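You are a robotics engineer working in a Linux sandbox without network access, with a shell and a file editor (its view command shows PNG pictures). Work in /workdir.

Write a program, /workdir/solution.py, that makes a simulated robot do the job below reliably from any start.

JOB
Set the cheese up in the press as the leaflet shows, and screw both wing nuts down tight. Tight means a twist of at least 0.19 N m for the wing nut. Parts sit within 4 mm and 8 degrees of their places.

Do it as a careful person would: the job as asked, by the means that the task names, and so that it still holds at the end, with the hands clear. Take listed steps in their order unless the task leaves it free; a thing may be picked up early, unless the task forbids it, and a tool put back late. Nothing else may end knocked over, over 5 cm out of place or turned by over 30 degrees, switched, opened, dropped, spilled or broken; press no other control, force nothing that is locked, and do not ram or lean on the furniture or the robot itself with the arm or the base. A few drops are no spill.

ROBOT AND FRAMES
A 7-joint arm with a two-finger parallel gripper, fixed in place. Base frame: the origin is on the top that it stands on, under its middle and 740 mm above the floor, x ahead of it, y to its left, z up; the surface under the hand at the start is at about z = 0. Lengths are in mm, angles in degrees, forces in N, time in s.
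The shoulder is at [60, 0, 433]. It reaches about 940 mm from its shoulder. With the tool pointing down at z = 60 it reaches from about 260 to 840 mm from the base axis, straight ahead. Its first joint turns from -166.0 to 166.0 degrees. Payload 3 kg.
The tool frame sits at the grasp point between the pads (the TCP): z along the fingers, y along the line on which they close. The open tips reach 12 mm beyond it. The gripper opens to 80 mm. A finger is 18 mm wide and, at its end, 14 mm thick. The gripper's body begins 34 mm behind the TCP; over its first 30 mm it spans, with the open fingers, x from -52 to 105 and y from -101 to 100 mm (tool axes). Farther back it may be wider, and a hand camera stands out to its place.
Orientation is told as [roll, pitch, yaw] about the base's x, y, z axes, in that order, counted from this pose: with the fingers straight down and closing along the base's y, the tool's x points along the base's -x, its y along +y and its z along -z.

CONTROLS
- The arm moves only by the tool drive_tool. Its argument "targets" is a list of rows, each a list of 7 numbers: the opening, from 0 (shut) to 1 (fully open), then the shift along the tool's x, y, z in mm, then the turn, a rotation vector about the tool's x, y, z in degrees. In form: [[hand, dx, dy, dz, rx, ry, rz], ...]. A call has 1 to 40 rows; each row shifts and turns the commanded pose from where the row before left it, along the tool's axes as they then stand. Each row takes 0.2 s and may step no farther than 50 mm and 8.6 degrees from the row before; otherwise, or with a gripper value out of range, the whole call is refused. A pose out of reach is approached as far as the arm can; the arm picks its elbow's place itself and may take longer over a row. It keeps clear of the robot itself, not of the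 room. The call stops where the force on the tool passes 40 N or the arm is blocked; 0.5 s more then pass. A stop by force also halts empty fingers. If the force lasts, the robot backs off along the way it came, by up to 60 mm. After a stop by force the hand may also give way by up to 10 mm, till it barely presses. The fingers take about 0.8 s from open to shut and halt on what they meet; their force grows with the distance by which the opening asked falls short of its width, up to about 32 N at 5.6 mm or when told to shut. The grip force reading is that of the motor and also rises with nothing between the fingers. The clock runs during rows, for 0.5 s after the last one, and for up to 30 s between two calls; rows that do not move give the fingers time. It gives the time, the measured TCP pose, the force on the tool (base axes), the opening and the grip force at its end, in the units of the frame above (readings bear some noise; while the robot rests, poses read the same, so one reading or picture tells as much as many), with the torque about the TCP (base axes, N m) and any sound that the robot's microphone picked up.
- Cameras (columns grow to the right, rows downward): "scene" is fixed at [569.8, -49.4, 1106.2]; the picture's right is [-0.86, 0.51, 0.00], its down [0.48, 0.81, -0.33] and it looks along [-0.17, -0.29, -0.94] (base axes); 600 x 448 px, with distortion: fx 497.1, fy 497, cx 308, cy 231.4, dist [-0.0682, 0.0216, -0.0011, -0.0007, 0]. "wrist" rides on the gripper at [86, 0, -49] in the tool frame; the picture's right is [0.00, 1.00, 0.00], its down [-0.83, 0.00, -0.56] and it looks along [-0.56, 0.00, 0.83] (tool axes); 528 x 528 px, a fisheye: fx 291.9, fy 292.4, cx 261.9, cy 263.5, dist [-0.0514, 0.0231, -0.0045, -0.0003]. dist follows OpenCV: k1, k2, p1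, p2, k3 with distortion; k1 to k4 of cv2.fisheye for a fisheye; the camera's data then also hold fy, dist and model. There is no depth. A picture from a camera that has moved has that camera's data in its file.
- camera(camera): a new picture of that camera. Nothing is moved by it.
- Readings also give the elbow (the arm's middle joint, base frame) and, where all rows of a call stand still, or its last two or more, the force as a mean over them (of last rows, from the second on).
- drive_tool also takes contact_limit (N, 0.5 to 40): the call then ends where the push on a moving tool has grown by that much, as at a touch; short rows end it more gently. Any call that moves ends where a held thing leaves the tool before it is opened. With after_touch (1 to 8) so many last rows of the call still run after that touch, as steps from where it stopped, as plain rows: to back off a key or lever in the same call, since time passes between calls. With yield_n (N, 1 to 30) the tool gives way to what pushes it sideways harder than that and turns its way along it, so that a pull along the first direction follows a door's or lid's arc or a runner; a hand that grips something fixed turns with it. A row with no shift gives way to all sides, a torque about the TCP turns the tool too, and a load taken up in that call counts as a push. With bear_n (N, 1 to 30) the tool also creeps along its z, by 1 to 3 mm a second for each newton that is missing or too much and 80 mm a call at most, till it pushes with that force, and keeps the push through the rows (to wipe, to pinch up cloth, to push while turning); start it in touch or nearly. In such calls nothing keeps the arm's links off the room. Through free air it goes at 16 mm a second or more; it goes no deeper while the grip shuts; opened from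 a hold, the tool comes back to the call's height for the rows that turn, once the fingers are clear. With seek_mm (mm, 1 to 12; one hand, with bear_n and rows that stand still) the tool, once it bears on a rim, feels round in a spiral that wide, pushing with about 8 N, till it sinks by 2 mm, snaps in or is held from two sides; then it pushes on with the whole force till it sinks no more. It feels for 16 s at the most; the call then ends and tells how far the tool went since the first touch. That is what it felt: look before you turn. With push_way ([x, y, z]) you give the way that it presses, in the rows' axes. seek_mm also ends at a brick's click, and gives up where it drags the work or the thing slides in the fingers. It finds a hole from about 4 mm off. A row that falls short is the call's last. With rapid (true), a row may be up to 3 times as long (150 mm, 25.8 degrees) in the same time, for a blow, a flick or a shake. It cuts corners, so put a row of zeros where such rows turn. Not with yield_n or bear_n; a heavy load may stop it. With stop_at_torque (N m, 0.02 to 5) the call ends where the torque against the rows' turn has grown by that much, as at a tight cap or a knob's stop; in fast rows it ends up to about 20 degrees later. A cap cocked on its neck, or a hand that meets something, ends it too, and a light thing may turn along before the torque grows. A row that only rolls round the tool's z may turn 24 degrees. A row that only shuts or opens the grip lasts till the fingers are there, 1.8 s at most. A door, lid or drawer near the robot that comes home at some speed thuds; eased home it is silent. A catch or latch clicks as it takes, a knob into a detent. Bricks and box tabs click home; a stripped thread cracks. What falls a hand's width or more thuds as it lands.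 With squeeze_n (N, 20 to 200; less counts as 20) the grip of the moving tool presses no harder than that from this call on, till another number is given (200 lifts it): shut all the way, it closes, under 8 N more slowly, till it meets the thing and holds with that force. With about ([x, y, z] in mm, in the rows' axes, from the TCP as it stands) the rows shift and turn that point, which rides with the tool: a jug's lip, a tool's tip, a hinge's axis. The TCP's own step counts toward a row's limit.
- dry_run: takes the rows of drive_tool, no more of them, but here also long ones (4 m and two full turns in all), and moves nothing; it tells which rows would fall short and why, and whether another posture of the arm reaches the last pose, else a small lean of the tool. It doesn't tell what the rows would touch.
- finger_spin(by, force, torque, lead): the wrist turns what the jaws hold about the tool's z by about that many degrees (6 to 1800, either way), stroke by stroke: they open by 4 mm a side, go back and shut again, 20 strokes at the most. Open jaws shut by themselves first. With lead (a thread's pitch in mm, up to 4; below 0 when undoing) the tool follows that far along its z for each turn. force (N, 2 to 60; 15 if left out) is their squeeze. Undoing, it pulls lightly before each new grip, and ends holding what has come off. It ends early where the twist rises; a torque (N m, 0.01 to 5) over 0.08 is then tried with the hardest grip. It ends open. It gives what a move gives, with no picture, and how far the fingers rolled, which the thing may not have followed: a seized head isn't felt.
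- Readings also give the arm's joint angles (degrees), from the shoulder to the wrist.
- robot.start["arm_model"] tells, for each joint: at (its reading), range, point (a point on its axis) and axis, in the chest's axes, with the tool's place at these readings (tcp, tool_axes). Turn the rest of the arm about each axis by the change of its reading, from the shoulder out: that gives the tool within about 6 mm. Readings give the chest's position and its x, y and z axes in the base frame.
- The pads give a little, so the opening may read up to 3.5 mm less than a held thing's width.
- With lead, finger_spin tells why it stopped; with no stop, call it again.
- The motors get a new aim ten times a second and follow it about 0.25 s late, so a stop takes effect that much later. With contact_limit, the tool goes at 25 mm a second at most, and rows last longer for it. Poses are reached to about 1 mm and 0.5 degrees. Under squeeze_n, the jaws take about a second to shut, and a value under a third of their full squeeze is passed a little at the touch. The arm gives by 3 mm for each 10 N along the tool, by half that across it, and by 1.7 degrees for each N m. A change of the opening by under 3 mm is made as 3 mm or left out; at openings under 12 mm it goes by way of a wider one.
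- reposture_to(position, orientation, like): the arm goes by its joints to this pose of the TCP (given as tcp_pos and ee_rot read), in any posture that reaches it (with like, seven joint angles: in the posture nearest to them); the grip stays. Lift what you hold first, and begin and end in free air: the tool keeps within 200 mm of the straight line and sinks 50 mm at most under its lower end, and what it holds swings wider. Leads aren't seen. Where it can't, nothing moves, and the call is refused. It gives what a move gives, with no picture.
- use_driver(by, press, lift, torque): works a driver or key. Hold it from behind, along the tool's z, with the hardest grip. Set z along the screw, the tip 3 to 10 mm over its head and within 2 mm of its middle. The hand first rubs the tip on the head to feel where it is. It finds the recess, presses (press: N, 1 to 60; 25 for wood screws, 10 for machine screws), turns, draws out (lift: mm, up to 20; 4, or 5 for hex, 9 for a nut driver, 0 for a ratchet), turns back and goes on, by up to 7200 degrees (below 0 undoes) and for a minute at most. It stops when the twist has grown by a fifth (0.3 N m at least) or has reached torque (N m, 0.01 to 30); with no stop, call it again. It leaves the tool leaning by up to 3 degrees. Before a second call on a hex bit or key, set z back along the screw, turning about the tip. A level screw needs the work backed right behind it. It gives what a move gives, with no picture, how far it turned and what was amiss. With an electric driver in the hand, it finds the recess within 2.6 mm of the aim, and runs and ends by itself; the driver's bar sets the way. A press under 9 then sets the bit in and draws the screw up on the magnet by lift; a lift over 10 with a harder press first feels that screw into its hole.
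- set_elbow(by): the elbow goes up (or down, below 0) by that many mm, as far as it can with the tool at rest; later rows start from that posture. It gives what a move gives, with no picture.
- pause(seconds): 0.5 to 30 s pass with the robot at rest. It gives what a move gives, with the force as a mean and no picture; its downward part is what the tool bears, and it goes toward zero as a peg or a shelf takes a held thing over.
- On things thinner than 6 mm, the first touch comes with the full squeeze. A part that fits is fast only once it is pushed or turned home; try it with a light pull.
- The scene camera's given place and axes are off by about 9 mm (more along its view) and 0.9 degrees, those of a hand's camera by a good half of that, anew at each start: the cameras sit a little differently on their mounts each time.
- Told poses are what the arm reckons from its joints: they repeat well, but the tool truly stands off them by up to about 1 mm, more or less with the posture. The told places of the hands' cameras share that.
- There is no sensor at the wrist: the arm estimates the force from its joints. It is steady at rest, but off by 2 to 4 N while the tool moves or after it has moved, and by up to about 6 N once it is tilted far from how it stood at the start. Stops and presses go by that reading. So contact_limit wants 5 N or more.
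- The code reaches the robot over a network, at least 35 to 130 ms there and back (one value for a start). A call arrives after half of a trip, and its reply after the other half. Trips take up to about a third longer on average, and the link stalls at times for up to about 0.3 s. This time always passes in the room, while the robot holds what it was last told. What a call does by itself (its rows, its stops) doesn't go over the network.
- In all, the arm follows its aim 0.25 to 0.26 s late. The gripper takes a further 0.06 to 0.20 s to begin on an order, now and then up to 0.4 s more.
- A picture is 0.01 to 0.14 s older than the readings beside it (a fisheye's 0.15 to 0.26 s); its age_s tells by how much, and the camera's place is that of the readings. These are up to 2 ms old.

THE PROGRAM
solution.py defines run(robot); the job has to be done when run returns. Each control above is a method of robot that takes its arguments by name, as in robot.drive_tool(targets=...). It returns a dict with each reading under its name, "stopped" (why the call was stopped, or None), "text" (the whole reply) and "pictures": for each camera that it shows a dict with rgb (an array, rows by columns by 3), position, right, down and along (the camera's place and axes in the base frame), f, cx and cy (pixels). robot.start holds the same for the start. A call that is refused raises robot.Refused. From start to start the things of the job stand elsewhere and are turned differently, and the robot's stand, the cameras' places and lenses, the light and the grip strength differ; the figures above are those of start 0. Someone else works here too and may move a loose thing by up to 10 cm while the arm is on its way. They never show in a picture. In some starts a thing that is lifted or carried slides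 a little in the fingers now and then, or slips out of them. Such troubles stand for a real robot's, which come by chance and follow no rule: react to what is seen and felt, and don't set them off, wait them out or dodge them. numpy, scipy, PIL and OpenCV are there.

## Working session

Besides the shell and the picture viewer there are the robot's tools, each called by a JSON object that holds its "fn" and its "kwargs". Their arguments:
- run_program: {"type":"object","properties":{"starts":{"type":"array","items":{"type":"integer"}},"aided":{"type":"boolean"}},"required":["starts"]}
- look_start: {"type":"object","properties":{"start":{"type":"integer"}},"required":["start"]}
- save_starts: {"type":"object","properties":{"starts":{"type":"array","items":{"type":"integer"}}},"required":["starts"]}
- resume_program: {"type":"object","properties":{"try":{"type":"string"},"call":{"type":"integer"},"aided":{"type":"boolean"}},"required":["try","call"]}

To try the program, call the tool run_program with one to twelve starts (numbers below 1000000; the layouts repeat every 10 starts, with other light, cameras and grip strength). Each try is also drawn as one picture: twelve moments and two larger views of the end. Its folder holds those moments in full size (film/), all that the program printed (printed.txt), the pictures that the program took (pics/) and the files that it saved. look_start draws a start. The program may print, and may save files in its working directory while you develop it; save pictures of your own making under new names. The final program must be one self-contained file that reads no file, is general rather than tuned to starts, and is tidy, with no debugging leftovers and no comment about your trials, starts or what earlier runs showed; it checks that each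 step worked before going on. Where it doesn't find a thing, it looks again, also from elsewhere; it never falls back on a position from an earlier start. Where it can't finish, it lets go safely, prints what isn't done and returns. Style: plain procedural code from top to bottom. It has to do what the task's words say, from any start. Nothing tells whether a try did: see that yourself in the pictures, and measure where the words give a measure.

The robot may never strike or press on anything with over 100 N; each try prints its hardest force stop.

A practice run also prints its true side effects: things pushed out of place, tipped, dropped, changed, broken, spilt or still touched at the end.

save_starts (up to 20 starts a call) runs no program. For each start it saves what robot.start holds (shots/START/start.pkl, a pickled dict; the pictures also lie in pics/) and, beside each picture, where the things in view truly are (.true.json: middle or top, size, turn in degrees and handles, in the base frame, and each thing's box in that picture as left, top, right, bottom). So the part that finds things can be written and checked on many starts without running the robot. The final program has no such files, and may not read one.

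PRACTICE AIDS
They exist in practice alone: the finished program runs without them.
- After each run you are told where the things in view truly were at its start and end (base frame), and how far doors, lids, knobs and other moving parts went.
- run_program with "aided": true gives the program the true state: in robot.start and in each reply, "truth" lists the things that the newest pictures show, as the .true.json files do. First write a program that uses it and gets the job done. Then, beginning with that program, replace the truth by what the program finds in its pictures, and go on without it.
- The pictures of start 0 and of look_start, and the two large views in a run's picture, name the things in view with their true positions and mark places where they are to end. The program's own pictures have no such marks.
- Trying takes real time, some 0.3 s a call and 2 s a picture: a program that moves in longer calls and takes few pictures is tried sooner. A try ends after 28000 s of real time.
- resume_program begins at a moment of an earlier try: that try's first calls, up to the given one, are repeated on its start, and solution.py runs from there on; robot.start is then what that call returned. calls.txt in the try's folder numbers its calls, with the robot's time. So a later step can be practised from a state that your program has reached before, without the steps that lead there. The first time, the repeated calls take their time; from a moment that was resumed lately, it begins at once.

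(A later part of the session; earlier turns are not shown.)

```bash
cd /workdir/dev; cat p4_track.py p6_nuts.py p7_run.py
```

```text
# ---------------------------------------------------------------- keeping track

def settle(name, frame):
    """Note an upright thing's new pose; what stands on it has gone along."""
    if name in world:
        frame = spun(kind_of(name), frame, heading(world[name][:3, 0]) - heading(frame[:3, 0]))
        for rider in riders_of(name):
            world[rider] = frame @ inverse(world[name]) @ world[rider]
    world[name] = frame


def recognise(name, views, around, radius):
    frame = find(name, views, around, radius)
    if frame is not None:
        settle(name, frame)
    return frame is not None


def forget(name):
    if name in world:
        state["lost"][name] = world.pop(name)[:3, 3]


def ground_at(place):
    """The height of what a thing at this place would stand on."""
    for name, top in (("board", BOARD_TOP), ("press", DECK)):
        if name in world and distance_to(name, carry(inverse(world[name]), np.r_[place[:2], 5])) < 0:
            return top
    return 0.0


def on_table(place, margin):
    """Whether a place lies among the things on the table, or at most margin outside them."""
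    return cv2.pointPolygonTest(state["table"], tuple(place[:2]), True) > -margin


def look_round(place):
    """Pictures of a place from three sides, each from the lowest spot above it that has room for the arm."""
    distance, bearing = from_shoulder(place)
    views = []
    for turn in (0, 85, 170):
        goals = (posture_for(hand_pose(polar(np.clip(distance, 315, 680), bearing, z), bearing + turn))
                 for z in (210, 250, 290, 330, 380))
        travel(next((q for q in goals if q is not None and clearance(q) > 20), None))
        views.append(look())
    return views


def circle_press():
    """Four pictures from above the press that together show the whole work place."""
    middle = pose(world["press"][:3, 3], from_shoulder(world["press"][:3, 3])[1])
    views = []
    for yaw, place in ((0, (20, 40, 320)), (-85, (40, 0, 300)), (90, (-40, 20, 290)), (170, (-70, -20, 290))):
        travel(posture_for(middle @ hand_pose(place, yaw)))
        views.append(look())
    return views


def rise_to(height):
    move(raised(state["tool"], max(0, height - state["tool"][2, 3])))


def find_press():
    """Find the press, and by it the wrist camera's true place. Returns the pictures taken round it."""
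    hints = [find("press", [view_of(state["robot"].start, camera)], polar(400, 0, 0), 700)
             for camera in ("wrist", "scene")]
    rise_to(320)
    places = [hint[:3, 3] for hint in hints if hint is not None] + [polar(450, way, 0) for way in (-20, 30, -60)]
    for place in places:
        distance, bearing = from_shoulder(place)
        travel(posture_for(hand_pose(polar(np.clip(distance, 400, 550), bearing, 340), bearing)))
        frame = find("press", [look()], place, 400)
        if frame is not None:
            world["press"] = spun("press", frame, wrap(from_shoulder(frame[:3, 3])[1] - heading(frame[:3, 0])))
            views = circle_press()
            world["press"], share = fit("press", world["press"], views, reaches=(12, 8, 5, 3, 2, 1.5), calibrate=True)
            if share > 0.6:
                return views
            del world["press"]
            state["mount"] = np.eye(4)
    raise Trouble("the press was not found")


def search_board():
    """Look for the peg board and for the springs and nuts on it."""
    press = world["press"][:3, 3]
    bearing = from_shoulder(press)[1]
    places = [world["board"][:3, 3]] if "board" in world else []
    for place in places + [polar(300, bearing + aside, 0) for aside in (40, -40)]:
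        views = look_round(place)
        if recognise("board", views, place, 250):
            for name in ("spring 1", "spring 2", "nut 1", "nut 2"):
                recognise(name, views, raised(world["board"], BOARD_TOP)[:3, 3], 90)
            return


def survey():
    """Find the press, the parts and the things to keep clear of."""
    views = find_press()
    for name in ("mould", "follower", "pan", "bar", "board", "leaflet"):
        recognise(name, views, world["press"][:3, 3], 600)
    if "leaflet" not in world:
        recognise("leaflet", [look("scene")], world["press"][:3, 3], 600)
    if "bar" in world:
        for name in ("cheese 1", "cheese 2"):
            recognise(name, views, world["bar"][:3, 3], 400)
    search_board()
    state["table"] = cv2.convexHull(np.float32([frame[:2, 3] for frame in world.values()]))


def search_for(name):
    """Look for a part where it was last seen, and then all over the table."""
    kind = kind_of(name)
    last = state["lost"].get(name, world.get("board" if kind in ("spring", "nut") else "press", world["press"])[:3, 3])
    bearing = from_shoulder(world["press"][:3, 3])[1]
    places = [polar(distance, bearing + np.degrees(aside / distance), 0)
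              for distance in (280, 500, 720) for aside in (-250, 0, 250)]
    for place in [last] + sorted(places, key=lambda other: np.linalg.norm(other - last)):
        views = look_round(place)
        if "board" in world and np.linalg.norm(place - world["board"][:3, 3]) < 200:
            recognise("board", views, world["board"][:3, 3], 140)
        frame = find_fallen(name, views, place, 180)
        if frame is not None:
            foot = frame[:3, 3]
            level = ground_at(foot) if foot[2] < ground_at(foot) + 5 else foot[2]
            world[name] = pose((*foot[:2], level), heading(frame[:3, 0])) if tilt_of(frame) < UPRIGHT else frame
            return
    raise Trouble(f"the {kind} was not found")


def is_still_there(name):
    """Look at a part from close by and note its pose. A part that has been moved is forgotten."""
    views, was = [look()], world[name]
    if tilt_of(was) > UPRIGHT or not recognise(name, views, was[:3, 3], 140):
        world[name], share = fit_near(name, was, views, (3, 3, 0, 0, 0, 2), pose(was[:3, 3]))
        if share < 0.75 * SURE[kind_of(name)]:
            forget(name)
            return False
    if distance_between(world[name], was) > 7 or angle_between(world[name], was) > 10:
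        forget(name)
    return name in world


def check_press(view):
    """The press's pose as this picture shows it. If in doubt, look again from above."""
    was = world["press"]
    frame, share = fit("press", was, [view], (3, 3, 0, 0, 0, 1))
    if share > 0.45 and np.linalg.norm((frame - was) * (100, 0, 0, 1)) < 4:
        return frame
    rise_to(320)
    if not recognise("press", [look()], was[:3, 3], 200):
        raise Trouble("the press is not seen")
    if np.linalg.norm((world["press"] - was) * (100, 0, 0, 1)) > 3:
        raise Trouble("the press has been moved")
    settle("press", was)
    return was


# ---------------------------------------------------------------- the wing nuts

PITCH = 1.5
NUT_GRIP = GRIPS["nut"][0]
WINGS_CLEAR = 64.0
FIRST_TURN = 240.0


def winding(place):
    """How far the hand is turned back from pointing away from the shoulder."""
    return wrap(heading(state["tool"][:3, 1]) - 90 - from_shoulder(place)[1] - 60) + 60


def roll(angle, rate, pitch=0.0, **options):
    """Turn the hand about its own axis, clockwise from above. Returns why it stopped, or None."""
    count = int(abs(angle) / rate) + 1
    return drive([[0, 0, pitch * angle / 360 / count, 0, 0, angle / count]] * count, **options)


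def start_thread(name, place):
    """Set the aimed nut on its rod, turn it into the thread and try it with a light pull."""
    if not feel_to(hand_for(place, ROD_TOP - 8), 0.7):
        raise Trouble("the nut did not meet its rod")
    roll(FIRST_TURN, 15, bear_n=5)
    if not drive([[0, 0, -0.7, 0, 0, 0]] * 8, contact_limit=7):
        raise Trouble("the nut did not take the thread")
    release()
    world[name] = place @ pose((0, 0, ROD_TOP - 3), -FIRST_TURN)
    set_opening(WINGS_CLEAR)
    move(raised(state["tool"], 40))


def sight_nut(name):
    """Look at a nut on its rod, note how its wings stand and return the height of its foot."""
    set_opening(WINGS_CLEAR)
    rise_to(ROD_TOP + 60)
    place = world[name][:3, 3]
    travel(posture_for(hand_pose(place + (0, 0, 75), from_shoulder(place)[1] + 30) @ pose((-35, 0, 0))))
    view = look()
    check_press(view)
    fits = [fit(name, world[name] @ pose(yaw=turn), [view], (2, 2, 3, 0, 0, 10), (8, 5, 3, 2, 1.5))
            for turn in range(0, 180, 20)]
    frame, share = max(fits, key=lambda found: found[1])
    if share < 0.4:
        raise Trouble("a nut is not seen on its rod")
    if np.linalg.norm(frame[:2, 3] - place[:2]) > 2.5:
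        place = frame[:3, 3]
    world[name] = pose(place, heading(frame[:3, 0]))
    return frame[2, 3]


def take_hold(name):
    """Wind the open hand back as far as the wings allow, and shut it on the nut's hub."""
    place = world[name][:3, 3]
    bearing = from_shoulder(place)[1]
    back = (heading(world[name][:3, 0]) - bearing) % 180
    hand = hand_pose(place + (0, 0, NUT_GRIP), bearing + back)
    set_opening(WINGS_CLEAR)
    roll(winding(place) - back, 24)
    if state["tool"][2, 3] > hand[2, 3] + 10:
        move(raised(hand, 30))
        if feel_to(hand, 5):
            raise Trouble("the fingers met something above a nut")
    move(hand)
    set_opening(0)
    if state["gap"] < 12:
        raise Trouble("the fingers did not close on a nut")


def stroke(name, rate, torque):
    """Turn the gripped nut on to the end of the hand's range. True if the twist stopped it."""
    place, first = world[name][:3, 3], state["tool"][:3, 3]
    before = winding(place)
    stopped = roll(before + 45, rate, PITCH, stop_at_torque=torque)
    turned = before - winding(place)
    state["turned"][name] += turned
    world[name] = raised(world[name], -PITCH * turned / 360) @ pose(yaw=-turned)
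    if turned > 150:
        world[name][:2, 3] += 0.5 * ((first + state["tool"][:3, 3]) / 2 - place)[:2]
    return bool(stopped)


def is_tight():
    """Ease off and turn on again, twice: a tight nut stops the hand each time within a few degrees."""
    for _ in range(2):
        roll(-3, 1.5)
        if not roll(14, 1.0, stop_at_torque=0.42):
            return False
    return True


def run_down(name):
    """Run a nut down quickly, meet its seat slowly and tighten it."""
    take_hold(name)
    for _ in range(30):
        quick = state["turned"][name] + winding(world[name][:3, 3]) + 45 < 1850
        if stroke(name, *((15, 0.55) if quick else (2.5, 0.5))):
            before = winding(world[name][:3, 3])
            if is_tight():
                return
            world[name] = world[name] @ pose(yaw=winding(world[name][:3, 3]) - before)
        if winding(world[name][:3, 3]) < -40:
            take_hold(name)
    raise Trouble("a nut does not come tight")


def screw_down(name):
    """Tighten a nut and see that it has come all the way down; after a mishap, try again."""
    for _ in range(4):
        try:
            sight_nut(name)
            run_down(name)
            if sight_nut(name) < SEATS["nut"][0] + 4.5:
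                return
            raise Trouble("a nut binds above its seat")
        except Trouble as trouble:
            print(f"Mishap: {trouble}.")
    raise Trouble("a nut could not be screwed down")


# ---------------------------------------------------------------- the job

STEPS = [(put_in, "pan", "the whey pan between the pins"),
         (put_in, "mould", "the mould in the pan"),
         (put_in, "follower", "the follower on the curd"),
         (put_in, "bar", "the bar over the rods"),
         (put_in, "spring 1", "the first spring on its rod"),
         (put_in, "spring 2", "the second spring on its rod"),
         (put_in, "nut 1", "the first wing nut on its rod"),
         (put_in, "nut 2", "the second wing nut on its rod"),
         (screw_down, "nut 2", "one wing nut tight"),
         (screw_down, "nut 1", "the other wing nut tight")]


def let_go():
    """Stand what is held on the table, or else on what lies under it, and take the open hand up."""
    if state["grip"]:
        with contextlib.suppress(Trouble):
            set_aside()
    if state["grip"]:
        with contextlib.suppress(Trouble):
            set_down(held_height() + 5)
    state["grip"] = None
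    set_opening(max(state["opening"], state["gap"] + 16))
    drive(rows_to(raised(state["tool"], 60), 15), contact_limit=15)


def run(robot):
    begin(robot)
    state["turned"] = {"nut 1": FIRST_TURN, "nut 2": FIRST_TURN}
    left = list(STEPS)
    try:
        survey()
        for step, name, _ in STEPS:
            step(name)
            left.pop(0)
        rise_to(ROD_TOP + 130)
        print("The cheese is set up in the press and both wing nuts are tight.")
    except (Trouble, robot.Refused) as trouble:
        print(f"Stopped: {trouble}. Not done: {'; '.join(words for _, _, words in left) or 'hand clear'}.")
        with contextlib.suppress(Trouble, robot.Refused):
            let_go()
```

```bash
cd /workdir/dev; cat p5_parts.py
```

```text
# ---------------------------------------------------------------- picking up

# How high above its foot a part is gripped, and how wide it is there.
GRIPS = {"pan": (16, 3.6), "mould": (76, 4.6), "follower": (48, 37.2), "bar": (19, 41.8),
         "spring": (26, 23.5), "nut": (16, 20.4)}
RIMS = {"pan": 67.2, "mould": 51.0}
WING_SPAN = 51.0
FINGER_ROOM = 23.0


def lies_flat(kind, frame):
    return kind in ("spring", "nut") and tilt_of(frame) > 55


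def grasps(kind, frame):
    """The hand poses that suit a part, and its width there.

    They are in line with its axis; on a part that lies flat they lean toward its top, to stand it up.
    """
    height, width = GRIPS[kind]
    if lies_flat(kind, frame):
        centre = carry(frame, (0, 0, 19))
        centre[2] = max(centre[2], bottom_of(kind, frame) + 17)
        hands = [hand_pose(centre, heading(frame[:3, 2]) + turn, lean) for turn in (0, 180) for lean in (27, -45)]
        if kind == "nut":
            return [hand for hand in hands if hand[:3, 2] @ frame[:3, 2] < 0.1], WING_SPAN
        return hands, width
    if kind in RIMS:
        hands = [hand_pose((0, 0, height) + RIMS[kind] * unit(yaw + side), yaw)
                 for yaw in range(0, 360, 15) for side in (-90, 90)]
    elif kind in ROUND:
        hands = [hand_pose((0, 0, height), yaw) for yaw in range(0, 360, 15)]
    else:
        hands = [hand_pose((0, 0, height) - (38 if kind == "bar" else 0) * unit(yaw), yaw) for yaw in (0, 180)]
    return [frame @ hand for hand in hands], width


def awkward_grasps(kind, frame):
    """Lists of hand poses, the better first, each with a width, that only serve to set a part aside."""
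    hands, width = grasps(kind, frame)
    yield hands, width
    if kind == "bar":
        yield [hand @ pose((back, 0, 0)) for hand in hands for back in (-108, 32, 67)], width
    elif kind in ("spring", "nut"):
        centre = carry(frame, middle_of(kind))
        centre[2] = max(centre[2], bottom_of(kind, frame) + 17)
        widths = {yaw: np.ptp(carry(frame, hull_points(kind)) @ unit(yaw + 90)) for yaw in range(0, 180, 15)}
        for leans, yaw in itertools.product(((0,), (-25, 25), (-45, 45), (-55, 55)), sorted(widths, key=widths.get)):
            yield [hand_pose(centre, yaw + turn, lean) for turn in (0, 180) for lean in leans], widths[yaw] - 8
    else:
        for lean, short in ((15, 0), (23, 0), (31, 0), (35, 4), (42, 6), (50, 6)):
            yield [hand @ pose(pitch=side * lean) @ pose((0, 0, -short)) for hand in hands for side in (-1, 1)], width


def roomiest(hands, opening, ignore, top=90, may_fold=False):
    """The hand pose that leaves most room on its way in, with the joint angles at the top of that way."""
    options = []
    for hand, folded in itertools.product(hands, (False, True)):
        if folded and not (may_fold and from_shoulder(hand[:3, 3])[0] < 380):
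            continue
        joints, cost = posture_for(hand, folded), 0.0
        for back in (0, top / 2, top):
            joints = None if joints is None else joints_for(hand @ pose((0, 0, -back)), joints)
            room = np.zeros(1) if joints is None else room_for(joints, opening, ignore)
            if room.min() < 2:
                break
            cost += np.exp(-room / 8).sum() + 0.3 * np.exp(-abs(state["arm"]["range"].T - joints) / 8).sum()
        else:
            options.append((cost + abs(joints - state["joints"]).max() / 400, hand, joints))
    return min(options, key=lambda option: option[0])[1:] if options else None


def easy_grasp(name, frame, spare=0.0):
    """A grasp that suits a part and lifts it freely without folding the arm: pose, joints and width, or None."""
    kind = kind_of(name)
    hands, width = grasps(kind, frame)
    under_stand = distance_to("stand", carry(raised(frame, 70), hull_points(kind))).min() < 15 + spare
    choice = None if under_stand else roomiest(hands, width + FINGER_ROOM + spare, [name])
    return choice and (*choice, width)


def awkward_grasp(name, frame):
    for hands, width in awkward_grasps(kind_of(name), frame):
        choice = roomiest(hands, width + FINGER_ROOM, [name], may_fold=True)
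        if choice:
            return (*choice, width)
    raise Trouble(f"the {kind_of(name)} cannot be reached")


def sits_in_hand(view):
    """Measure how the part lies in the hand; False if it is not seen there as it should be."""
    name, offset = state["grip"]
    frame = guess = view["tool"] @ offset
    spread = (3, 2, 4, 4, 5, 0) if name in RIMS else (4, 1, 4, 0, 6, 1)
    for _ in range(3):
        last = frame
        frame, share = fit_near(name, last, [view], spread, view["tool"], trust=0.09)
        if distance_between(last, frame) < 2.5 and angle_between(last, frame) < 3:
            break
    if kind_of(name) == "nut" and angle_between(guess, frame) < 7:
        slid = shifted(guess, (frame - guess)[:3, 3])
        frame, share = fit_near(name, slid, [view], (2, 1, 2, 0, 0, 1), view["tool"])
    if share < 0.4:
        return False
    state["grip"] = (name, inverse(view["tool"]) @ frame)
    return True


def grip(name):
    """Grip a part after a last look from close by. False if it can only be set aside in that grip."""
    kind = kind_of(name)
    for _ in range(5):
        if name not in world:
            search_for(name)
        was = world[name]
        easy = easy_grasp(name, was)
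        hand, joints, width = easy or awkward_grasp(name, was)
        travel(joints)
        if is_still_there(name):
            break
    else:
        raise Trouble(f"the {kind} does not stay where it is seen")
    hand = world[name] @ inverse(was) @ hand
    set_opening(width + FINGER_ROOM)
    move(hand @ pose((0, 0, -50)))
    if feel_to(hand, 5) and distance_between(state["tool"], hand) > 5:
        raise Trouble(f"the fingers met something above the {kind}")
    set_opening(0)
    offset = inverse(state["tool"]) @ world.pop(name)
    if kind == "spring" and offset[2, 2] > 0:
        offset = offset @ pose(2 * middle_of(kind), roll=180)
    good = bool(easy) and tilt_of(was) < UPRIGHT
    state.update(grip=(name, spun(kind, offset, heading(offset[1]) - 90)), width=width if good else max(state["gap"], 4))
    if not holds() or (good and not sits_in_hand(look())):
        release()
        raise Trouble(f"the fingers did not close well on the {kind}")
    return good


def release():
    name, offset = state["grip"]
    world[name], state["grip"] = state["tool"] @ offset, None
    set_opening(state["gap"] + 16)


def upright(frame):
    """A pose at the origin, tipped upright by the shortest way."""
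    frame = nudge(np.r_[0, 0, 0, tilt_of(frame) * unit(heading(frame[:3, 2]) - 90)]) @ frame
    return shifted(frame, -frame[:3, 3])


def landing_hand():
    """The hand's pose with its load on the table at the origin.

    The load is as nearly upright as the hand's bulk allows; if it would fall over then, the hand is upright.
    """
    name, offset = state["grip"]
    plumb = upright(state["tool"] @ DOWN) @ DOWN
    for hand in poses_between(upright(state["tool"] @ offset) @ inverse(offset), plumb, 3):
        load = hand @ offset
        hand = shifted(hand, (*-load[:2, 3], -bottom_of(kind_of(name), load)))
        if tilt_of(load) < 46 and (carry(hand, HAND_BALLS[:, :3])[:, 2] - HAND_BALLS[:, 3]).min() > 3:
            break
    return hand


def way_aside():
    """Hand poses that take the held part, low and straight, to the nearest free spot where it is easy to grip."""
    name, offset = state["grip"]
    kind, here, landing = kind_of(name), state["tool"] @ offset, landing_hand()
    body = np.vstack([hull_points(kind) * scale for scale in (1, 0.6, 0.2)])
    lifts = [raised(state["tool"], lift) for lift in (18, 60, 100, 140)] + [state["tool"] @ pose((0, 0, -70))]
    lifts = [up for up in lifts if way_is_clear([up, up])]
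    steps = range(-330, 331, 30)
    for x, y, turn in sorted(itertools.product(steps, steps, (0, 35, -35, 90, -90)),
                             key=lambda option: np.hypot(*option[:2]) + 3 * abs(option[2])):
        spot = here[:3, 3] * (1, 1, 0) + (x, y, 0)
        distance, bearing = from_shoulder(spot)
        hand = pose(spot, turn) @ landing
        there = hand @ offset if lies_flat(kind, hand @ offset) else pose(spot, heading((hand @ offset)[:3, 0]))
        if not (290 < distance < 790 and on_table(spot, 10) and room_at(carry(there, body)).min() > 13):
            continue
        ways = ([up, raised(hand, bottom_of(kind, up @ offset)), raised(hand, 10)] for up in lifts)
        way = next(filter(way_is_clear, ways), None)
        if way and all(easy_grasp(name, shifted(there, out * unit(bearing)), spare=8) for out in (-10, 10)):
            return way
    raise Trouble(f"there is no free spot for the {kind}")


def set_down(depth):
    """Lower what is held until it stands, let go and draw the hand up."""
    name = state["grip"][0]
    feel_to(raised(state["tool"], -depth), 3)
    release()
    foot = world[name][:3, 3]
    if tilt_of(world[name]) < 46:
        world[name] = pose((*foot[:2], ground_at(foot)), heading(world[name][:3, 0]))
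    else:
        forget(name)
    move(raised(state["tool"], 90), 15)


def set_aside():
    """Stand the held part on the table, to grip it anew."""
    up, over, down = way_aside()
    move(up, 6)
    move(over, 15)
    set_down(distance_between(over, down) + 20)


def pick_up(name):
    """Grip a part well and lift it clear of what is round it."""
    for _ in range(4):
        if grip(name):
            foot = held_height()
            top = max(110 if name == "bar" else 85, SEATS[kind_of(name)][1] + 12 if foot > 20 else 0)
            move(raised(state["tool"], 15), 5)
            return move(raised(state["tool"], max(0, top - foot - 15)), 20)
        set_aside()
    raise Trouble(f"the {kind_of(name)} cannot be gripped well")


# ---------------------------------------------------------------- putting in place

# From where, in tool axes and counted from the way in, the camera sees the rod's tip beside the part.
ASIDE = {"bar": (-45, 0, -16), "spring": (-65, 0, -10), "nut": (-65, 0, -12)}


def rod_of(name):
    """The tip, in the press's frame, of the rod that a part is aimed at."""
    return np.array([ROD_X if name.endswith("1") else -ROD_X, 0, ROD_TOP])


def place_of(name, press, z=0.0, turn=0.0):
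    """A part's pose at height z over its place in the press, turned against the press by turn."""
    return press @ pose(rod_of(name) * (kind_of(name) in ("spring", "nut"), 0, 0) + (0, 0, z), turn)


def hand_for(place, z):
    return raised(place, z) @ inverse(state["grip"][1])


def held_height():
    return (state["tool"] @ state["grip"][1])[2, 3]


def aim(name):
    """Bring the held part exactly above its way in. Returns the pose on the table right under it."""
    kind, press = kind_of(name), world["press"]
    seat, entry = SEATS[kind]
    if kind == "nut":
        turns = [from_shoulder(place_of(name, press)[:3, 3])[1] + 165 - heading(press[:3, 0])]
    else:
        turns = [0] if kind == "bar" else range(0, 360, 15)
    hands = [hand_for(place_of(name, press, turn=turn), seat) for turn in turns]
    choice = roomiest(hands, GRIPS[kind][1] + 16, [], entry - seat + 30)
    if not choice:
        raise Trouble(f"the hand has no room to put the {kind} in")
    turn = next(turn for turn, hand in zip(turns, hands) if hand is choice[0])
    spot = raised(choice[0], entry - seat) @ pose(ASIDE.get(kind, (0, 0, -12)))
    travel(joints_for(raised(spot, 15), choice[1]))
    move(spot)
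    view = look()
    if not sits_in_hand(view) or (kind == "nut" and tilt_of(state["tool"] @ state["grip"][1]) > 4):
        raise Trouble(f"the {kind} has turned in the fingers")
    check_press(view)
    if kind in ASIDE:
        frame, share = fit("press", press, [view], (2, 2, 0, 0, 0, 0), near=rod_of(name))
        press = frame if share > 0.5 else press
    place = place_of(name, press, turn=turn)
    if kind in ("mould", "follower"):
        place[:2, 3] = (place[:2, 3] + world["pan" if kind == "mould" else "mould"][:2, 3]) / 2
    move(hand_for(place, entry + 8))
    move_exactly(hand_for(place, entry))
    return place


def lead_in(name, place):
    """Lower the aimed part to its seat and let it go. Returns where the hand let go."""
    kind = kind_of(name)
    seat = SEATS[kind][0]
    if kind in ("bar", "spring") and feel_to(hand_for(place, ROD_TOP - 8), 1.0):
        raise Trouble(f"the {kind} missed its rod")
    feel_to(hand_for(place, seat + 0.5 if kind == "spring" else seat - 4), 3.0)
    if held_height() > seat + {"bar": 30, "spring": 30}.get(kind, 5):
        raise Trouble(f"the {kind} stopped short of its place")
    release()
    hand = state["tool"]
    move(raised(hand, 110 if kind == "bar" else 100), 20)
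    return hand


def accept(name, frame, press):
    """Whether a part that is seen at frame sits in its place. If so, that is noted."""
    kind = kind_of(name)
    place = place_of(name, press, SEATS[kind][0])
    off = frame[:3, 3] - place[:3, 3]
    if np.linalg.norm(off[:2]) > 7 or abs(off[2]) > 11 or tilt_of(frame) > UPRIGHT:
        return False
    level = frame[2, 3] if kind == "nut" else place[2, 3]
    world[name] = world["press"] @ inverse(press) @ pose((*frame[:2, 3], level), heading(frame[:3, 0]))
    return True


def check_seat(name):
    """Look whether a part that has been let go sits in its place."""
    kind = kind_of(name)
    view = look()
    press = check_press(view)
    guess = pose(place_of(name, press, SEATS[kind][0])[:3, 3], heading(world[name][:3, 0]))
    spread = (5, 5, 1, 0, 0, 0) if kind in RIMS else (3, 3, 5, 0, 0, 0) if kind == "spring" else (5, 5, 3, 2, 2, 1)
    frame, share = fit_near(name, guess, [view], spread)
    if share < SURE[kind] or not accept(name, frame, press):
        raise Trouble(f"the {kind} is not seen in its place")


def take_again(hand, held):
    """Go back to where the hand let a part go, grip it as it was held and lift it a little."""
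    if feel_to(hand, 5) and distance_between(state["tool"], hand) > 5:
        raise Trouble(f"the fingers met something above the {held[0]}")
    set_opening(0)
    del world[held[0]]
    state["grip"] = held
    move(raised(hand, 6), 2)


def set_in(name, place):
    """Set the aimed part in. The pan and the mould have play: if they come to stand off their middle, shift them."""
    held, aimed = state["grip"], place
    for allowed in (1.8, 2.2, 2.8):
        hand = lead_in(name, aimed)
        check_seat(name)
        off = (world[name] - place)[:3, 3] * (1, 1, 0)
        if name not in RIMS or np.linalg.norm(off) < allowed:
            return
        take_again(hand, held)
        aimed = shifted(aimed, -off)
        move_exactly(hand_for(aimed, SEATS[name][0] + 6), 2)
    raise Trouble(f"the {name} does not come to its middle")


def back_off():
    """After a mishap: open the fingers if they have lost their hold, and draw the hand up."""
    note(state["robot"].pause(seconds=0.5))
    if state["grip"] and not holds():
        release()
    rise = SEATS[kind_of(state["grip"][0])][1] + 12 - held_height() if state["grip"] else 60
    if state["grip"] and ground_at(state["tool"][:3, 3]) < DECK:
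        rise = 0
    drive(rows_to(raised(state["tool"], np.clip(rise, 0, 90)), 10), contact_limit=20)


def put_in(name):
    """Fetch a part and put it in its place; after a mishap, look for it and try again."""
    for attempt in range(7):
        try:
            if attempt:
                back_off()
                if state["grip"]:
                    set_aside()
                else:
                    forget(name)
                    search_for(name)
                    if name not in RIMS and accept(name, world[name], world["press"]):
                        return
            pick_up(name)
            place = aim(name)
            return start_thread(name, place) if kind_of(name) == "nut" else set_in(name, place)
        except Trouble as trouble:
            print(f"Mishap: {trouble}.")
    raise Trouble(f"the {kind_of(name)} could not be put in its place")
```

```bash
cd /workdir/dev; cat devhook.py off.py mk.sh lg.sh t17.py t27.py
```

```text
import pickle as _pk, time as _time, os as _os, inspect as _ins, functools as _ft
np.set_printoptions(precision=1, suppress=True, linewidth=200)
_log = open('log.txt', 'w')
def L(*a):
    print('%6.1f' % (state.get('t') or 0), *a, file=_log, flush=True)
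_print = print
def print(*a, **k):
    _print(*a, **k)
    if 'file' not in k: L('PRINT', *a)
def fmt(frame):
    return 'p=%s rpy=%s' % (frame[:3, 3], Rotation.from_matrix(frame[:3, :3]).as_euler('xyz', degrees=True))
NV = [0]; LIMIT = [1600]
_look = look
def look(camera="wrist", tag=""):
    v = _look(camera)
    v['truth'] = state.get('pic_truth')
    e = {k: x for k, x in v.items() if k != 'image'}
    e.update(tag=tag or _ins.stack()[1].function, world=dict(world), grip=state['grip'], mount=state['mount'], t=state.get('t'), joints=state['joints'], call=state.get('calls'),
             state={k: v for k, v in state.items() if k not in ('robot', 'reply', 'pic_truth')})
    v['k'] = NV[0]; NV[0] += 1
    _pk.dump(e, open('view%03d.pkl' % v['k'], 'wb'))
    L('look', v['k'], e['tag'], fmt(v['tool'] @ DOWN), 'gap', v['gap'])
    return v
_view_of = view_of
def view_of(reply, camera):
    state['pic_truth'] = reply.get('truth')
    return _view_of(reply, camera)
_note = note
def note(reply):
    state['t'] = reply['t']; state['reply'] = reply
    if reply['t'] > LIMIT[0]: raise SystemExit('time limit')
    for l in reply['text'].split('\n'):
        if 'sound' in l or 'heard' in l or 'microphone' in l: L('   SOUND', l)
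    return _note(reply)
def show(tag):
    r = state['reply']
    L(f"{tag}: p={r['tcp_pos']} rot={r['ee_rot']} F={r['contact_force']} T={r['torque']} gap={r['finger_gap']} q={np.round(r['joint angles']).astype(int).tolist()}", (r['stopped'] or '')[:90])
NAMES={'press base':'press','whey pan':'pan','cheese mould':'mould','wooden follower':'follower','press bar':'bar','press spring':'spring','wing nut':'nut','peg board':'board','leaflet':'leaflet','small farm cheese':'cheese'}
def true_of(kind, frame, view):
    c = [o for o in view.get('truth') or [] if NAMES.get(o['name']) == kind]
    if not c: return ''
    o = min(c, key=lambda o: np.hypot(o['centre'][0] - frame[0, 3], o['centre'][1] - frame[1, 3]))
    return 'TRUE %s foot %s yaw %s tilt %s' % (o['centre'], o['foot_top_z'][0], o['yaw'], o['tilt'])
_fit = fit
def fit(name, guess, views, *a, **k):
    f, s = _fit(name, guess, views, *a, **k)
    who = _ins.stack()[1].function
    if who not in ('find', 'fit_near', '<listcomp>', 'find_fallen'):
        d = inverse(guess) @ f
        L('  fit', who, name, 'near' if k.get('near') is not None else '', fmt(f), '%.2f' % s, 'change', fmt(d), true_of(kind_of(name), f, views[0]))
    else: state.setdefault('shares', []).append(round(s, 2))
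    return f, s
_fit_near = fit_near
def fit_near(name, guess, views, *a, **k):
    f, s = _fit_near(name, guess, views, *a, **k)
    L('  fit_near', _ins.stack()[1].function, name, fmt(f), '%.2f' % s, 'change', fmt(inverse(guess) @ f), true_of(kind_of(name), f, views[0]))
    return f, s
_find = find
def find(name, views, around, radius):
    state['shares'] = []
    f = _find(name, views, around, radius)
    L('  find', name, radius, 'NONE' if f is None else fmt(f), *state['shares'], '' if f is None else true_of(kind_of(name), f, views[0]))
    return f
_find_fallen = find_fallen
def find_fallen(name, views, around, radius):
    state['shares'] = []
    f = _find_fallen(name, views, around, radius)
    L('  find_fallen', name, radius, 'NONE' if f is None else fmt(f), *state['shares'], '' if f is None else true_of(kind_of(name), f, views[0]))
    return f
_sight_nut = sight_nut
def sight_nut(name):
    state['shares'] = []
    z = _sight_nut(name)
    L('  sight_nut', name, round(z, 1), fmt(world[name]), *state['shares'])
    return z
_drive = drive
def drive(rows, **o):
    s = _drive(rows, **o)
    if s or o: show('   drive %s %d %s' % (_ins.stack()[1].function, len(rows), o))
    return s
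_set_opening = set_opening
def set_opening(w):
    _set_opening(w); show('   opening %.0f' % w)
_travel = travel
def travel(goal):
    _travel(goal); show('   travelled')
_swing = swing
def swing(goal):
    try: _swing(goal)
    except Trouble: show('   SWING FAILED to %s' % goal); raise
    if abs(goal - state['joints']).max() > 6: L('      swing off', goal, state['joints'])
def _traced(f):
    @_ft.wraps(f)
    def g(*a, **k):
        L('>', f.__name__, *[x for x in a if isinstance(x, (str, int, float))], state.get('turned') or '')
        return f(*a, **k)
    return g
for _n in 'put_in take_again pick_up grip set_aside set_down aim lead_in check_seat back_off start_thread screw_down run_down stroke is_tight search_for search_board is_still_there let_go'.split():
    if _n in globals(): globals()[_n] = _traced(globals()[_n])
def from_view(robot, path):
    v = _pk.load(open(path, 'rb'))
    world.clear(); world.update(v['world']); state.clear(); state.update(v['state']); state['robot'] = robot
    if 'tcp_pos' in robot.start: note(robot.start)
"""offline helpers"""
import pickle,json,glob,sys,time
import numpy as np
np.set_printoptions(precision=2,suppress=True,linewidth=200)
for f in sorted(glob.glob('/workdir/dev/p[0-9]_*.py')):
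    exec(compile(open(f).read(),f,'exec'))
from mont import mont
NAMES={'press base':'press','whey pan':'pan','cheese mould':'mould','wooden follower':'follower','press bar':'bar','press spring':'spring','wing nut':'nut','peg board':'board','leaflet':'leaflet'}
def truth_world(things):
    W={}
    for o in things:
        n=NAMES.get(o['name'])
        if not n: continue
        if n in('spring','nut'):
            n=n+(' 2' if n+' 1' in W else ' 1')
        W[n]=pose([o['centre'][0],o['centre'][1],o['foot_top_z'][0]],o['yaw'])
    return W
def layout(i):
    W={}
    for k in (i%10,i%10+10):
        for c in ('wrist','scene'):
            w=truth_world(json.load(open(f'/workdir/shots/{k}/pics/000_{c}.true.json'))['things'])
            if c=='scene' or True:
                for n in w:
                    if c=='scene' or n.split()[0] not in('spring','nut'): W[n]=w[n]
    return W
class Fake:
    def __init__(s,i): s.start=pickle.load(open(f'/workdir/shots/{i}/start.pkl','rb'))
def setup(i):
    begin(Fake(i)); world.update(layout(i))
def run_dir(n): return sorted(glob.glob('/workdir/runs/%03d_*'%n))[0] if isinstance(n,int) else n
def load(n,k,apply=True):
    v=pickle.load(open(run_dir(n)+'/view%03d.pkl'%k,'rb'))
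    v['image']=cv2.GaussianBlur(v['rgb'].astype(np.float32),(0,0),0.6); v['k']=k
    if apply:
        world.clear(); world.update(v['world']); state.update(grip=v['grip'],mount=v['mount'],tool=v['tool'],gap=v['gap'],joints=v['joints'])
    return v
def nviews(n): return len(glob.glob(run_dir(n)+'/view*.pkl'))
def fmt(frame):
    return 'p=%s rpy=%s' % (frame[:3, 3], Rotation.from_matrix(frame[:3, :3]).as_euler('xyz', degrees=True))
def draw(v,items=None,sc=1.0,box=None,label=True):
    im=cv2.resize(v['rgb'],None,fx=sc,fy=sc,interpolation=cv2.INTER_CUBIC)
    if items is None:
        items={n:f for n,f in world.items() if n not in('stand','leaflet')}
        if state.get('grip'): items[state['grip'][0]]=v['tool']@state['grip'][1]
    for n,f in items.items():
        e=visible_edges(n,f,v)
        for u in project(v,carry(f,e[:,:3])):
            cv2.circle(im,tuple(int(a) for a in ((u+.5)*sc-.5)*16),12,(0,255,0),-1,cv2.LINE_AA,4)
    if box: im=im[int(box[1]*sc):int(box[3]*sc),int(box[0]*sc):int(box[2]*sc)].copy()
    if label: cv2.putText(im,f"{v['k']} {v['tag']}",(5,im.shape[0]-8),0,0.6,(255,0,0),2)
    return im
def sheet(n,ks,cols=3,sc=1.0,box=None,overlay=True):
    ims=[]
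    for k in ks:
        v=load(n,k); ims.append(draw(v,None if overlay else {},sc,box))
    mont(ims,cols,'/workdir/v/a.png')
if 'arm' not in state: begin(Fake(0))
def survey(i,run=18):
    d='/workdir/runs/%03d_start%d'%(run,i)
    V=[load(d,k) for k in range(nviews(d))]
    T={}
    for v in V:
        for n,f in truth_world(v['truth'] or []).items():
            if kind_of(n) not in('nut','spring') or v['tag']=='board': T[n]=f
    return V,T
#!/bin/bash
cd /workdir/dev; cat p[0-9]_*.py devhook.py "$@" > ../solution.py; python3 -m py_compile ../solution.py
#!/bin/bash
# lg.sh run_dir t0 t1
awk -v a=${2:-0} -v b=${3:-99999} '$1>=a && $1<=b' /workdir/runs/$1/log.txt | grep -v "opening\|> stroke\|fit sight_nut\|> is_still\|> pick_up" | sed "s/{'nut 1.*}$//; s/stopped in row/row/; s/the force on the tool//; s/ T=\[[^]]*\]//; s/{'contact_limit': 7.0}//; s/changed by as much.*/touch/; s/  */ /g" | cut -c1-${4:-200}
from off import *
def sim_grip(name):
    kind=kind_of(name); was=world[name]
    easy=easy_grasp(name,was)
    try: hand,q,width=easy or awkward_grasp(name,was)
    except Trouble: return None
    tier=0 if easy and tilt_of(was)<7 else 'easy' if easy else 'awk%.0f'%tilt_of(hand@DOWN)
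    try: route=route_to(q); nr=len(route)
    except Trouble: nr='NOROUTE'
    q=joints_for(hand,q); state.update(tool=hand,joints=q,gap=width)
    offset=inverse(hand)@world.pop(name)
    if kind=='spring' and offset[2,2]>0: offset=offset@pose(2*middle_of(kind),roll=180)
    state.update(grip=(name,spun(kind,offset,heading(offset[1])-90)))
    return tier,int(abs(q[4])>90),nr
def sim_aside():
    name,offset=state['grip']; t0=state['tool']; way=way_aside()
    q=state['joints']
    for a,b in zip(way,way[1:]):
        for h in poses_between(a,b,20): q=joints_for(h,q)
    f=way[-1]@offset
    if tilt_of(f)<(33 if 'spr' in name else 48): world[name]=pose((*f[:2,3],0),heading(f[:3,0]))
    else:
        g=pose((*f[:2,3],0),heading(f[:3,2])+90,roll=121 if tilt_of(f)>110 and 'nut' in name else 90); world[name]=raised(g,-bottom_of(kind_of(name),g))
    state['grip']=None
    up=raised(way[-1],80); q2=joints_for(up,q); state.update(tool=up,joints=q2 if q2 is not None else q)
    return 'lift %.0f d %.0f turn %.0f resid %.0f r %.0f%s'%(way[0][2,3]-t0[2,3],np.linalg.norm((way[-1]-t0)[:2,3]),np.linalg.norm(turn_between(t0,way[-1])),tilt_of(f),from_shoulder(f[:3,3])[0],' NOUP' if q2 is None else '')
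def prep(i):
    V,T=survey(i); setup(i); world.clear(); world.update(T); world['stand']=pose()
    ch=[]
    for v in V:
        for o in v['truth']:
            if 'farm' in o['name'] and not any(np.hypot(*(np.array(o['centre'][:2])-c))<10 for c in ch): ch.append(np.array(o['centre'][:2]))
    for k,c in enumerate(ch): world['cheese %d'%(k+1)]=pose((*c,0))
    state['table']=cv2.convexHull(np.float32([f[:2,3] for f in world.values()]))
if __name__=='__main__':
  for i in range(10,20):
    prep(i); print('layout',i)
    for _,name,_ in STEPS[:8]:
        t=time.time(); out=[]; r0=from_shoulder(world[name][:3,3])[0]
        for _ in range(3):
            g=sim_grip(name); out.append(g)
            if not g or g[0]==0: break
            try: out.append(sim_aside())
            except Trouble as e: out.append(e); break
        if len(out)>1 or not out[0]: print('   ',name,'r %.0f'%r0,*out,'%.1fs'%(time.time()-t))
        state['grip']=None; world[name]=place_of(name,world['press'],SEATS[kind_of(name)][0])
        q=posture_for(hand_pose(world[name][:3,3]*(1,1,0)+(0,0,300),from_shoulder(world[name][:3,3])[1])); state.update(joints=q,tool=arm_at(q)[2])
from off import *
import re
def restore(d,k):
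    v=load(d,k); state.update(v['state']); return v
def report(d,t0,t1):
    ks=[(load(d,k,False)['t'],k) for k in range(nviews(d))]
    for l in open(d+'/log.txt'):
        m=re.match(r'\s*([\d.]+)\s+(.*?): p=(\[.*?\]).*gap=([\d.]+) q=(\[.*?\])',l)
        if not m or not t0<=float(m[1])<=t1: continue
        t=float(m[1]); k=max(k for tt,k in ks if tt<=t0+20); restore(d,k)
        q=np.array(eval(m[5]),float); W=dict(world)
        for n in list(world):
            if n not in('press','bar','mould','spring 1','spring 2') or np.linalg.norm((world[n]-world['press'])[:2,3])>110: del world[n]
        r=room_for(q,float(m[4]),floor=-999); i=r.argmin()
        pts,ax,tool=arm_at(q)
        print(t,m[2][:22],m[3],q.astype(int),'min %.0f ball %d'%(r.min(),i),'of',len(HAND_BALLS),'arm',r[-len(ARM_BALLS):].round(),'wrist',pts[5].round())
if __name__=='__main__':
    report('/workdir/runs/'+sys.argv[1],float(sys.argv[2]),float(sys.argv[3]))
```

```bash
cd /workdir/dev; cat t31.py t29.py t30.py; mkdir -p old3; cp p[0-9]_*.py old3/; ls /workdir/runs | tail -22
```

```text
from off import *
import off,re
from t27 import restore
src=open('p1_arm.py').read()
base=src[src.index('def joints_for'):src.index('def from_shoulder')]
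def variant(st): exec(base.replace('[0.002, 0.002, 0.02, 0.002, 0.02, 0.002, 0.002]',str(st)),off.__dict__)
cases=[]
P=re.compile(r'\s*([\d.]+)\s+(.*?): p=(\[.*?\]) rot=(\[.*?\]).*q=(\[.*?\])')
def ps(m): r=eval(m[4]); return pose(eval(m[3]),r[2],r[1],r[0])@DOWN, np.array(eval(m[5]),float)
for d in sorted(glob.glob('/workdir/runs/02[234]_*')):
    L=open(d+'/log.txt').read().split('\n'); last=None; armed=None
    for l in L:
        m=P.match(l)
        if '> set_aside' in l: armed=last
        if m:
            if armed is not None and 'feel_to' in m[2]:
                if armed[0][2,3]<70: cases.append((d,float(m[1]),armed,ps(m)))
                armed=None
            last=ps(m)
        if 'PRINT' in l: armed=None
print(len(cases))
for st in eval(sys.argv[1]):
    variant(st); E=[]
    for d,t,(a,qa),(b,qb) in cases:
        restore(d,1)
        q=qa; up=raised(a,18); over=raised(b,18)
        for h in poses_between(a,up,20)+poses_between(up,over,20)+poses_between(over,b,20):
            n=off.joints_for(h,q); q=q if n is None else n
        e=np.linalg.norm(arm_at(q)[0][5]-arm_at(qb)[0][5]); ax=np.degrees(np.arccos(np.clip(arm_at(q)[1][5]@arm_at(qb)[1][5],-1,1)))
        E.append((e,ax,abs(qa[4])>60))
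        if len(sys.argv)>2 and e>float(sys.argv[2]): print('  ',d[-11:],t,qa.astype(int),qb.astype(int),q.round().astype(int),round(e))
    E=np.array(E); f=E[:,2]>0
    print(st,'folded n',f.sum(),'mean %.0f 90%% %.0f max %.0f'%(E[f,0].mean(),np.percentile(E[f,0],90),E[f,0].max()),'| plain mean %.0f 90%% %.0f max %.0f'%(E[~f,0].mean(),np.percentile(E[~f,0],90),E[~f,0].max()))
from off import *
import off
from t27 import restore
d='/workdir/runs/024_start64'
V=[load(d,k) for k in (39,40,41)]; restore(d,42)
kind='nut'; around=state['lost']['nut 1']; cell=1
wide=level_grid(kind,180,cell); heights=np.arange(10,250,15)
t=time.time()
for f,s in peaks(fallen_trials(kind,V,np.r_[around[:2],30],wide,heights),wide,180,25,25): print(fmt(f@pose(middle_of(kind))),round(s,3))
print(time.time()-t)
for p in (-20,-10,0,10,20):
    g=pose((185,-212,18),2,p)@pose(-middle_of('nut'))
    f,s=fit('nut 1',g,V,FREE,pivot=g@pose(middle_of('nut'))); print(p,fmt(f),s,is_free('nut 1',f))
for v in V:
    u=project(v,carry(f,[(0,0,14),(10,0,14),(0,8,14),(18,0,20),(-18,0,20),(0,-11,3)]))
    print(tint_of(sample(v['image'],u[None])[0]).round(2).tolist())
# pegs
px=[[(1329-792,140),(1278-792,233),(1378-792,299)],[(536,1175-792),(451,1146-792),(401,1232-792)],[(1099-792,1216-792),(1112-792,1137-792),(996-792,1105-792)]]
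for i in range(3):
    r=least_squares(lambda p:np.concatenate([project(v,p)-((np.array(x[i])+.5)/1.5-.5) for v,x in zip(V,px)]),[280,-190,20.]); print(carry(inverse(world['board']),r.x),abs(r.fun).max())
from off import *
from t27 import restore
d='/workdir/runs/024_start66'; ims=[]
for k in (29,36,40,43):
    v=restore(d,k); name=state['grip'][0]; press=world['press']
    f0,s0=fit('press',press,[v],(2,2,0,0,0,0),near=rod_of(name))
    tip=carry(press,rod_of(name)); u=project(v,tip).astype(int); box=(max(0,u[0]-60),max(0,u[1]-50),u[0]+60,max(0,u[1]-50)+120)
    R=sorted(((round(s,2),tuple((f-press)[:2,3].round(1))) for f,s in (fit('press',shifted(press,(x,y,0)),[v],(2,2,0,0,0,0),near=rod_of(name)) for x in(-3,0,3) for y in (-3,0,3))),reverse=True)
    print(k,s0,(f0-press)[:2,3],[(a,float(b[0]),float(b[1])) for a,b in R])
    ims+=[draw(v,{},4,box),draw(v,{'press':f0},4,box)]
mont(ims,4,'/workdir/v/a.png')
021_start38
022_start40
022_start41
022_start42
023_start53
023_start54
023_start55
023_start56
023_start57
023_start58
023_start59
023_start60
024_start61
024_start62
024_start63
024_start64
024_start65
024_start66
024_start67
024_start68
024_start69
024_start70
```

```bash
cd /workdir/dev; time python3 t17.py
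```

```text
layout 10
    follower r 834 ('awk23', 0, 1) lift 18 d 67 turn 0 resid 0 r 769 (0, 0, 1) 1.4s
    spring 2 r 199 ('awk0', 1, 1) lift 18 d 170 turn 0 resid 0 r 368 (0, 0, 2) 1.3s
    nut 2 r 221 ('awk0', 1, 1) lift 18 d 175 turn 0 resid 0 r 374 (0, 0, 2) 0.3s
layout 11
    follower r 840 ('awk23', 0, 1) lift 18 d 85 turn 0 resid 0 r 755 (0, 0, 1) 1.4s
    spring 2 r 213 ('awk0', 1, 1) lift 18 d 162 turn 0 resid 0 r 372 (0, 0, 1) 1.5s
    nut 2 r 214 ('awk0', 1, 1) lift 18 d 192 turn 0 resid 0 r 388 (0, 0, 2) 0.6s
layout 12
    follower r 855 ('awk35', 0, 1) lift 18 d 90 turn 0 resid 0 r 767 (0, 0, 1) 1.3s
    bar r 231 ('awk0', 1, 1) lift 18 d 67 turn 0 resid 0 r 295 (0, 0, 1) 0.2s
    spring 2 r 197 ('awk0', 1, 2) lift 18 d 124 turn 0 resid 0 r 313 (0, 0, 2) 1.1s
    nut 2 r 197 ('awk0', 1, 1) lift 18 d 180 turn 0 resid 0 r 364 (0, 0, 2) 0.4s
layout 13
    follower r 814 ('awk15', 0, 1) lift 18 d 42 turn 0 resid 0 r 773 (0, 0, 1) 1.2s
    bar r 217 ('awk0', 1, 1) lift 18 d 108 turn 0 resid 0 r 325 (0, 0, 1) 0.2s
    spring 2 r 220 ('awk0', 1, 1) lift 18 d 150 turn 0 resid 0 r 362 (0, 0, 2) 1.1s
layout 14
    follower r 848 ('awk31', 0, 1) lift 18 d 85 turn 0 resid 0 r 764 (0, 0, 1) 1.6s
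    spring 2 r 207 ('awk0', 1, 2) lift 140 d 95 turn 0 resid 0 r 294 (0, 0, 2) 1.2s
    nut 2 r 196 ('awk0', 1, 1) lift 18 d 192 turn 0 resid 0 r 377 (0, 0, 2) 0.8s
layout 15
    follower r 816 ('awk15', 0, 1) lift 18 d 60 turn 0 resid 0 r 756 (0, 0, 1) 1.5s
    bar r 243 ('awk0', 1, 2) lift 18 d 60 turn 0 resid 0 r 291 (0, 0, 1) 0.3s
    spring 2 r 224 ('awk0', 1, 2) lift 140 d 85 turn 0 resid 0 r 296 (0, 0, 2) 1.2s
    nut 2 r 203 ('awk0', 1, 1) lift 18 d 180 turn 0 resid 0 r 381 (0, 0, 1) 0.6s
layout 16
    follower r 791 ('awk15', 0, 1) lift 18 d 30 turn 0 resid 0 r 761 (0, 0, 1) 1.0s
    bar r 234 ('awk0', 1, 1) lift 18 d 67 turn 0 resid 0 r 300 (0, 0, 1) 0.2s
    spring 2 r 236 ('awk0', 1, 2) lift 18 d 108 turn 0 resid 0 r 317 (0, 0, 2) 1.1s
    nut 2 r 251 ('awk0', 1, 1) lift 18 d 175 turn 0 resid 0 r 308 (0, 0, 2) 0.5s
layout 17
    follower r 851 ('awk31', 0, 1) lift 18 d 90 turn 0 resid 0 r 763 (0, 0, 1) 1.5s
layout 18
    follower r 859 ('awk35', 0, 1) lift 18 d 90 turn 0 resid 0 r 773 (0, 0, 1) 1.3s
    bar r 210 ('awk0', 1, 1) lift 18 d 90 turn 0 resid 0 r 293 (0, 0, 1) 0.3s
    spring 2 r 227 ('awk0', 1, 2) lift 18 d 150 turn 0 resid 0 r 364 (0, 0, 2) 1.3s
    nut 2 r 238 ('awk0', 1, 1) lift 18 d 182 turn 0 resid 0 r 399 (0, 0, 2) 0.5s
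layout 19
    follower r 849 ('awk31', 0, 1) lift 18 d 95 turn 0 resid 0 r 758 (0, 0, 1) 1.7s
    bar r 236 ('awk0', 1, 1) lift 18 d 67 turn 0 resid 0 r 300 (0, 0, 1) 0.2s
    spring 2 r 202 ('awk0', 1, 2) lift 18 d 162 turn 0 resid 0 r 298 (0, 0, 1) 1.7s
    nut 2 r 199 ('awk0', 1, 1) lift 18 d 180 turn 0 resid 0 r 373 (0, 0, 2) 0.4s
real	0m39.174s
user	0m39.188s
sys	0m0.128s
```

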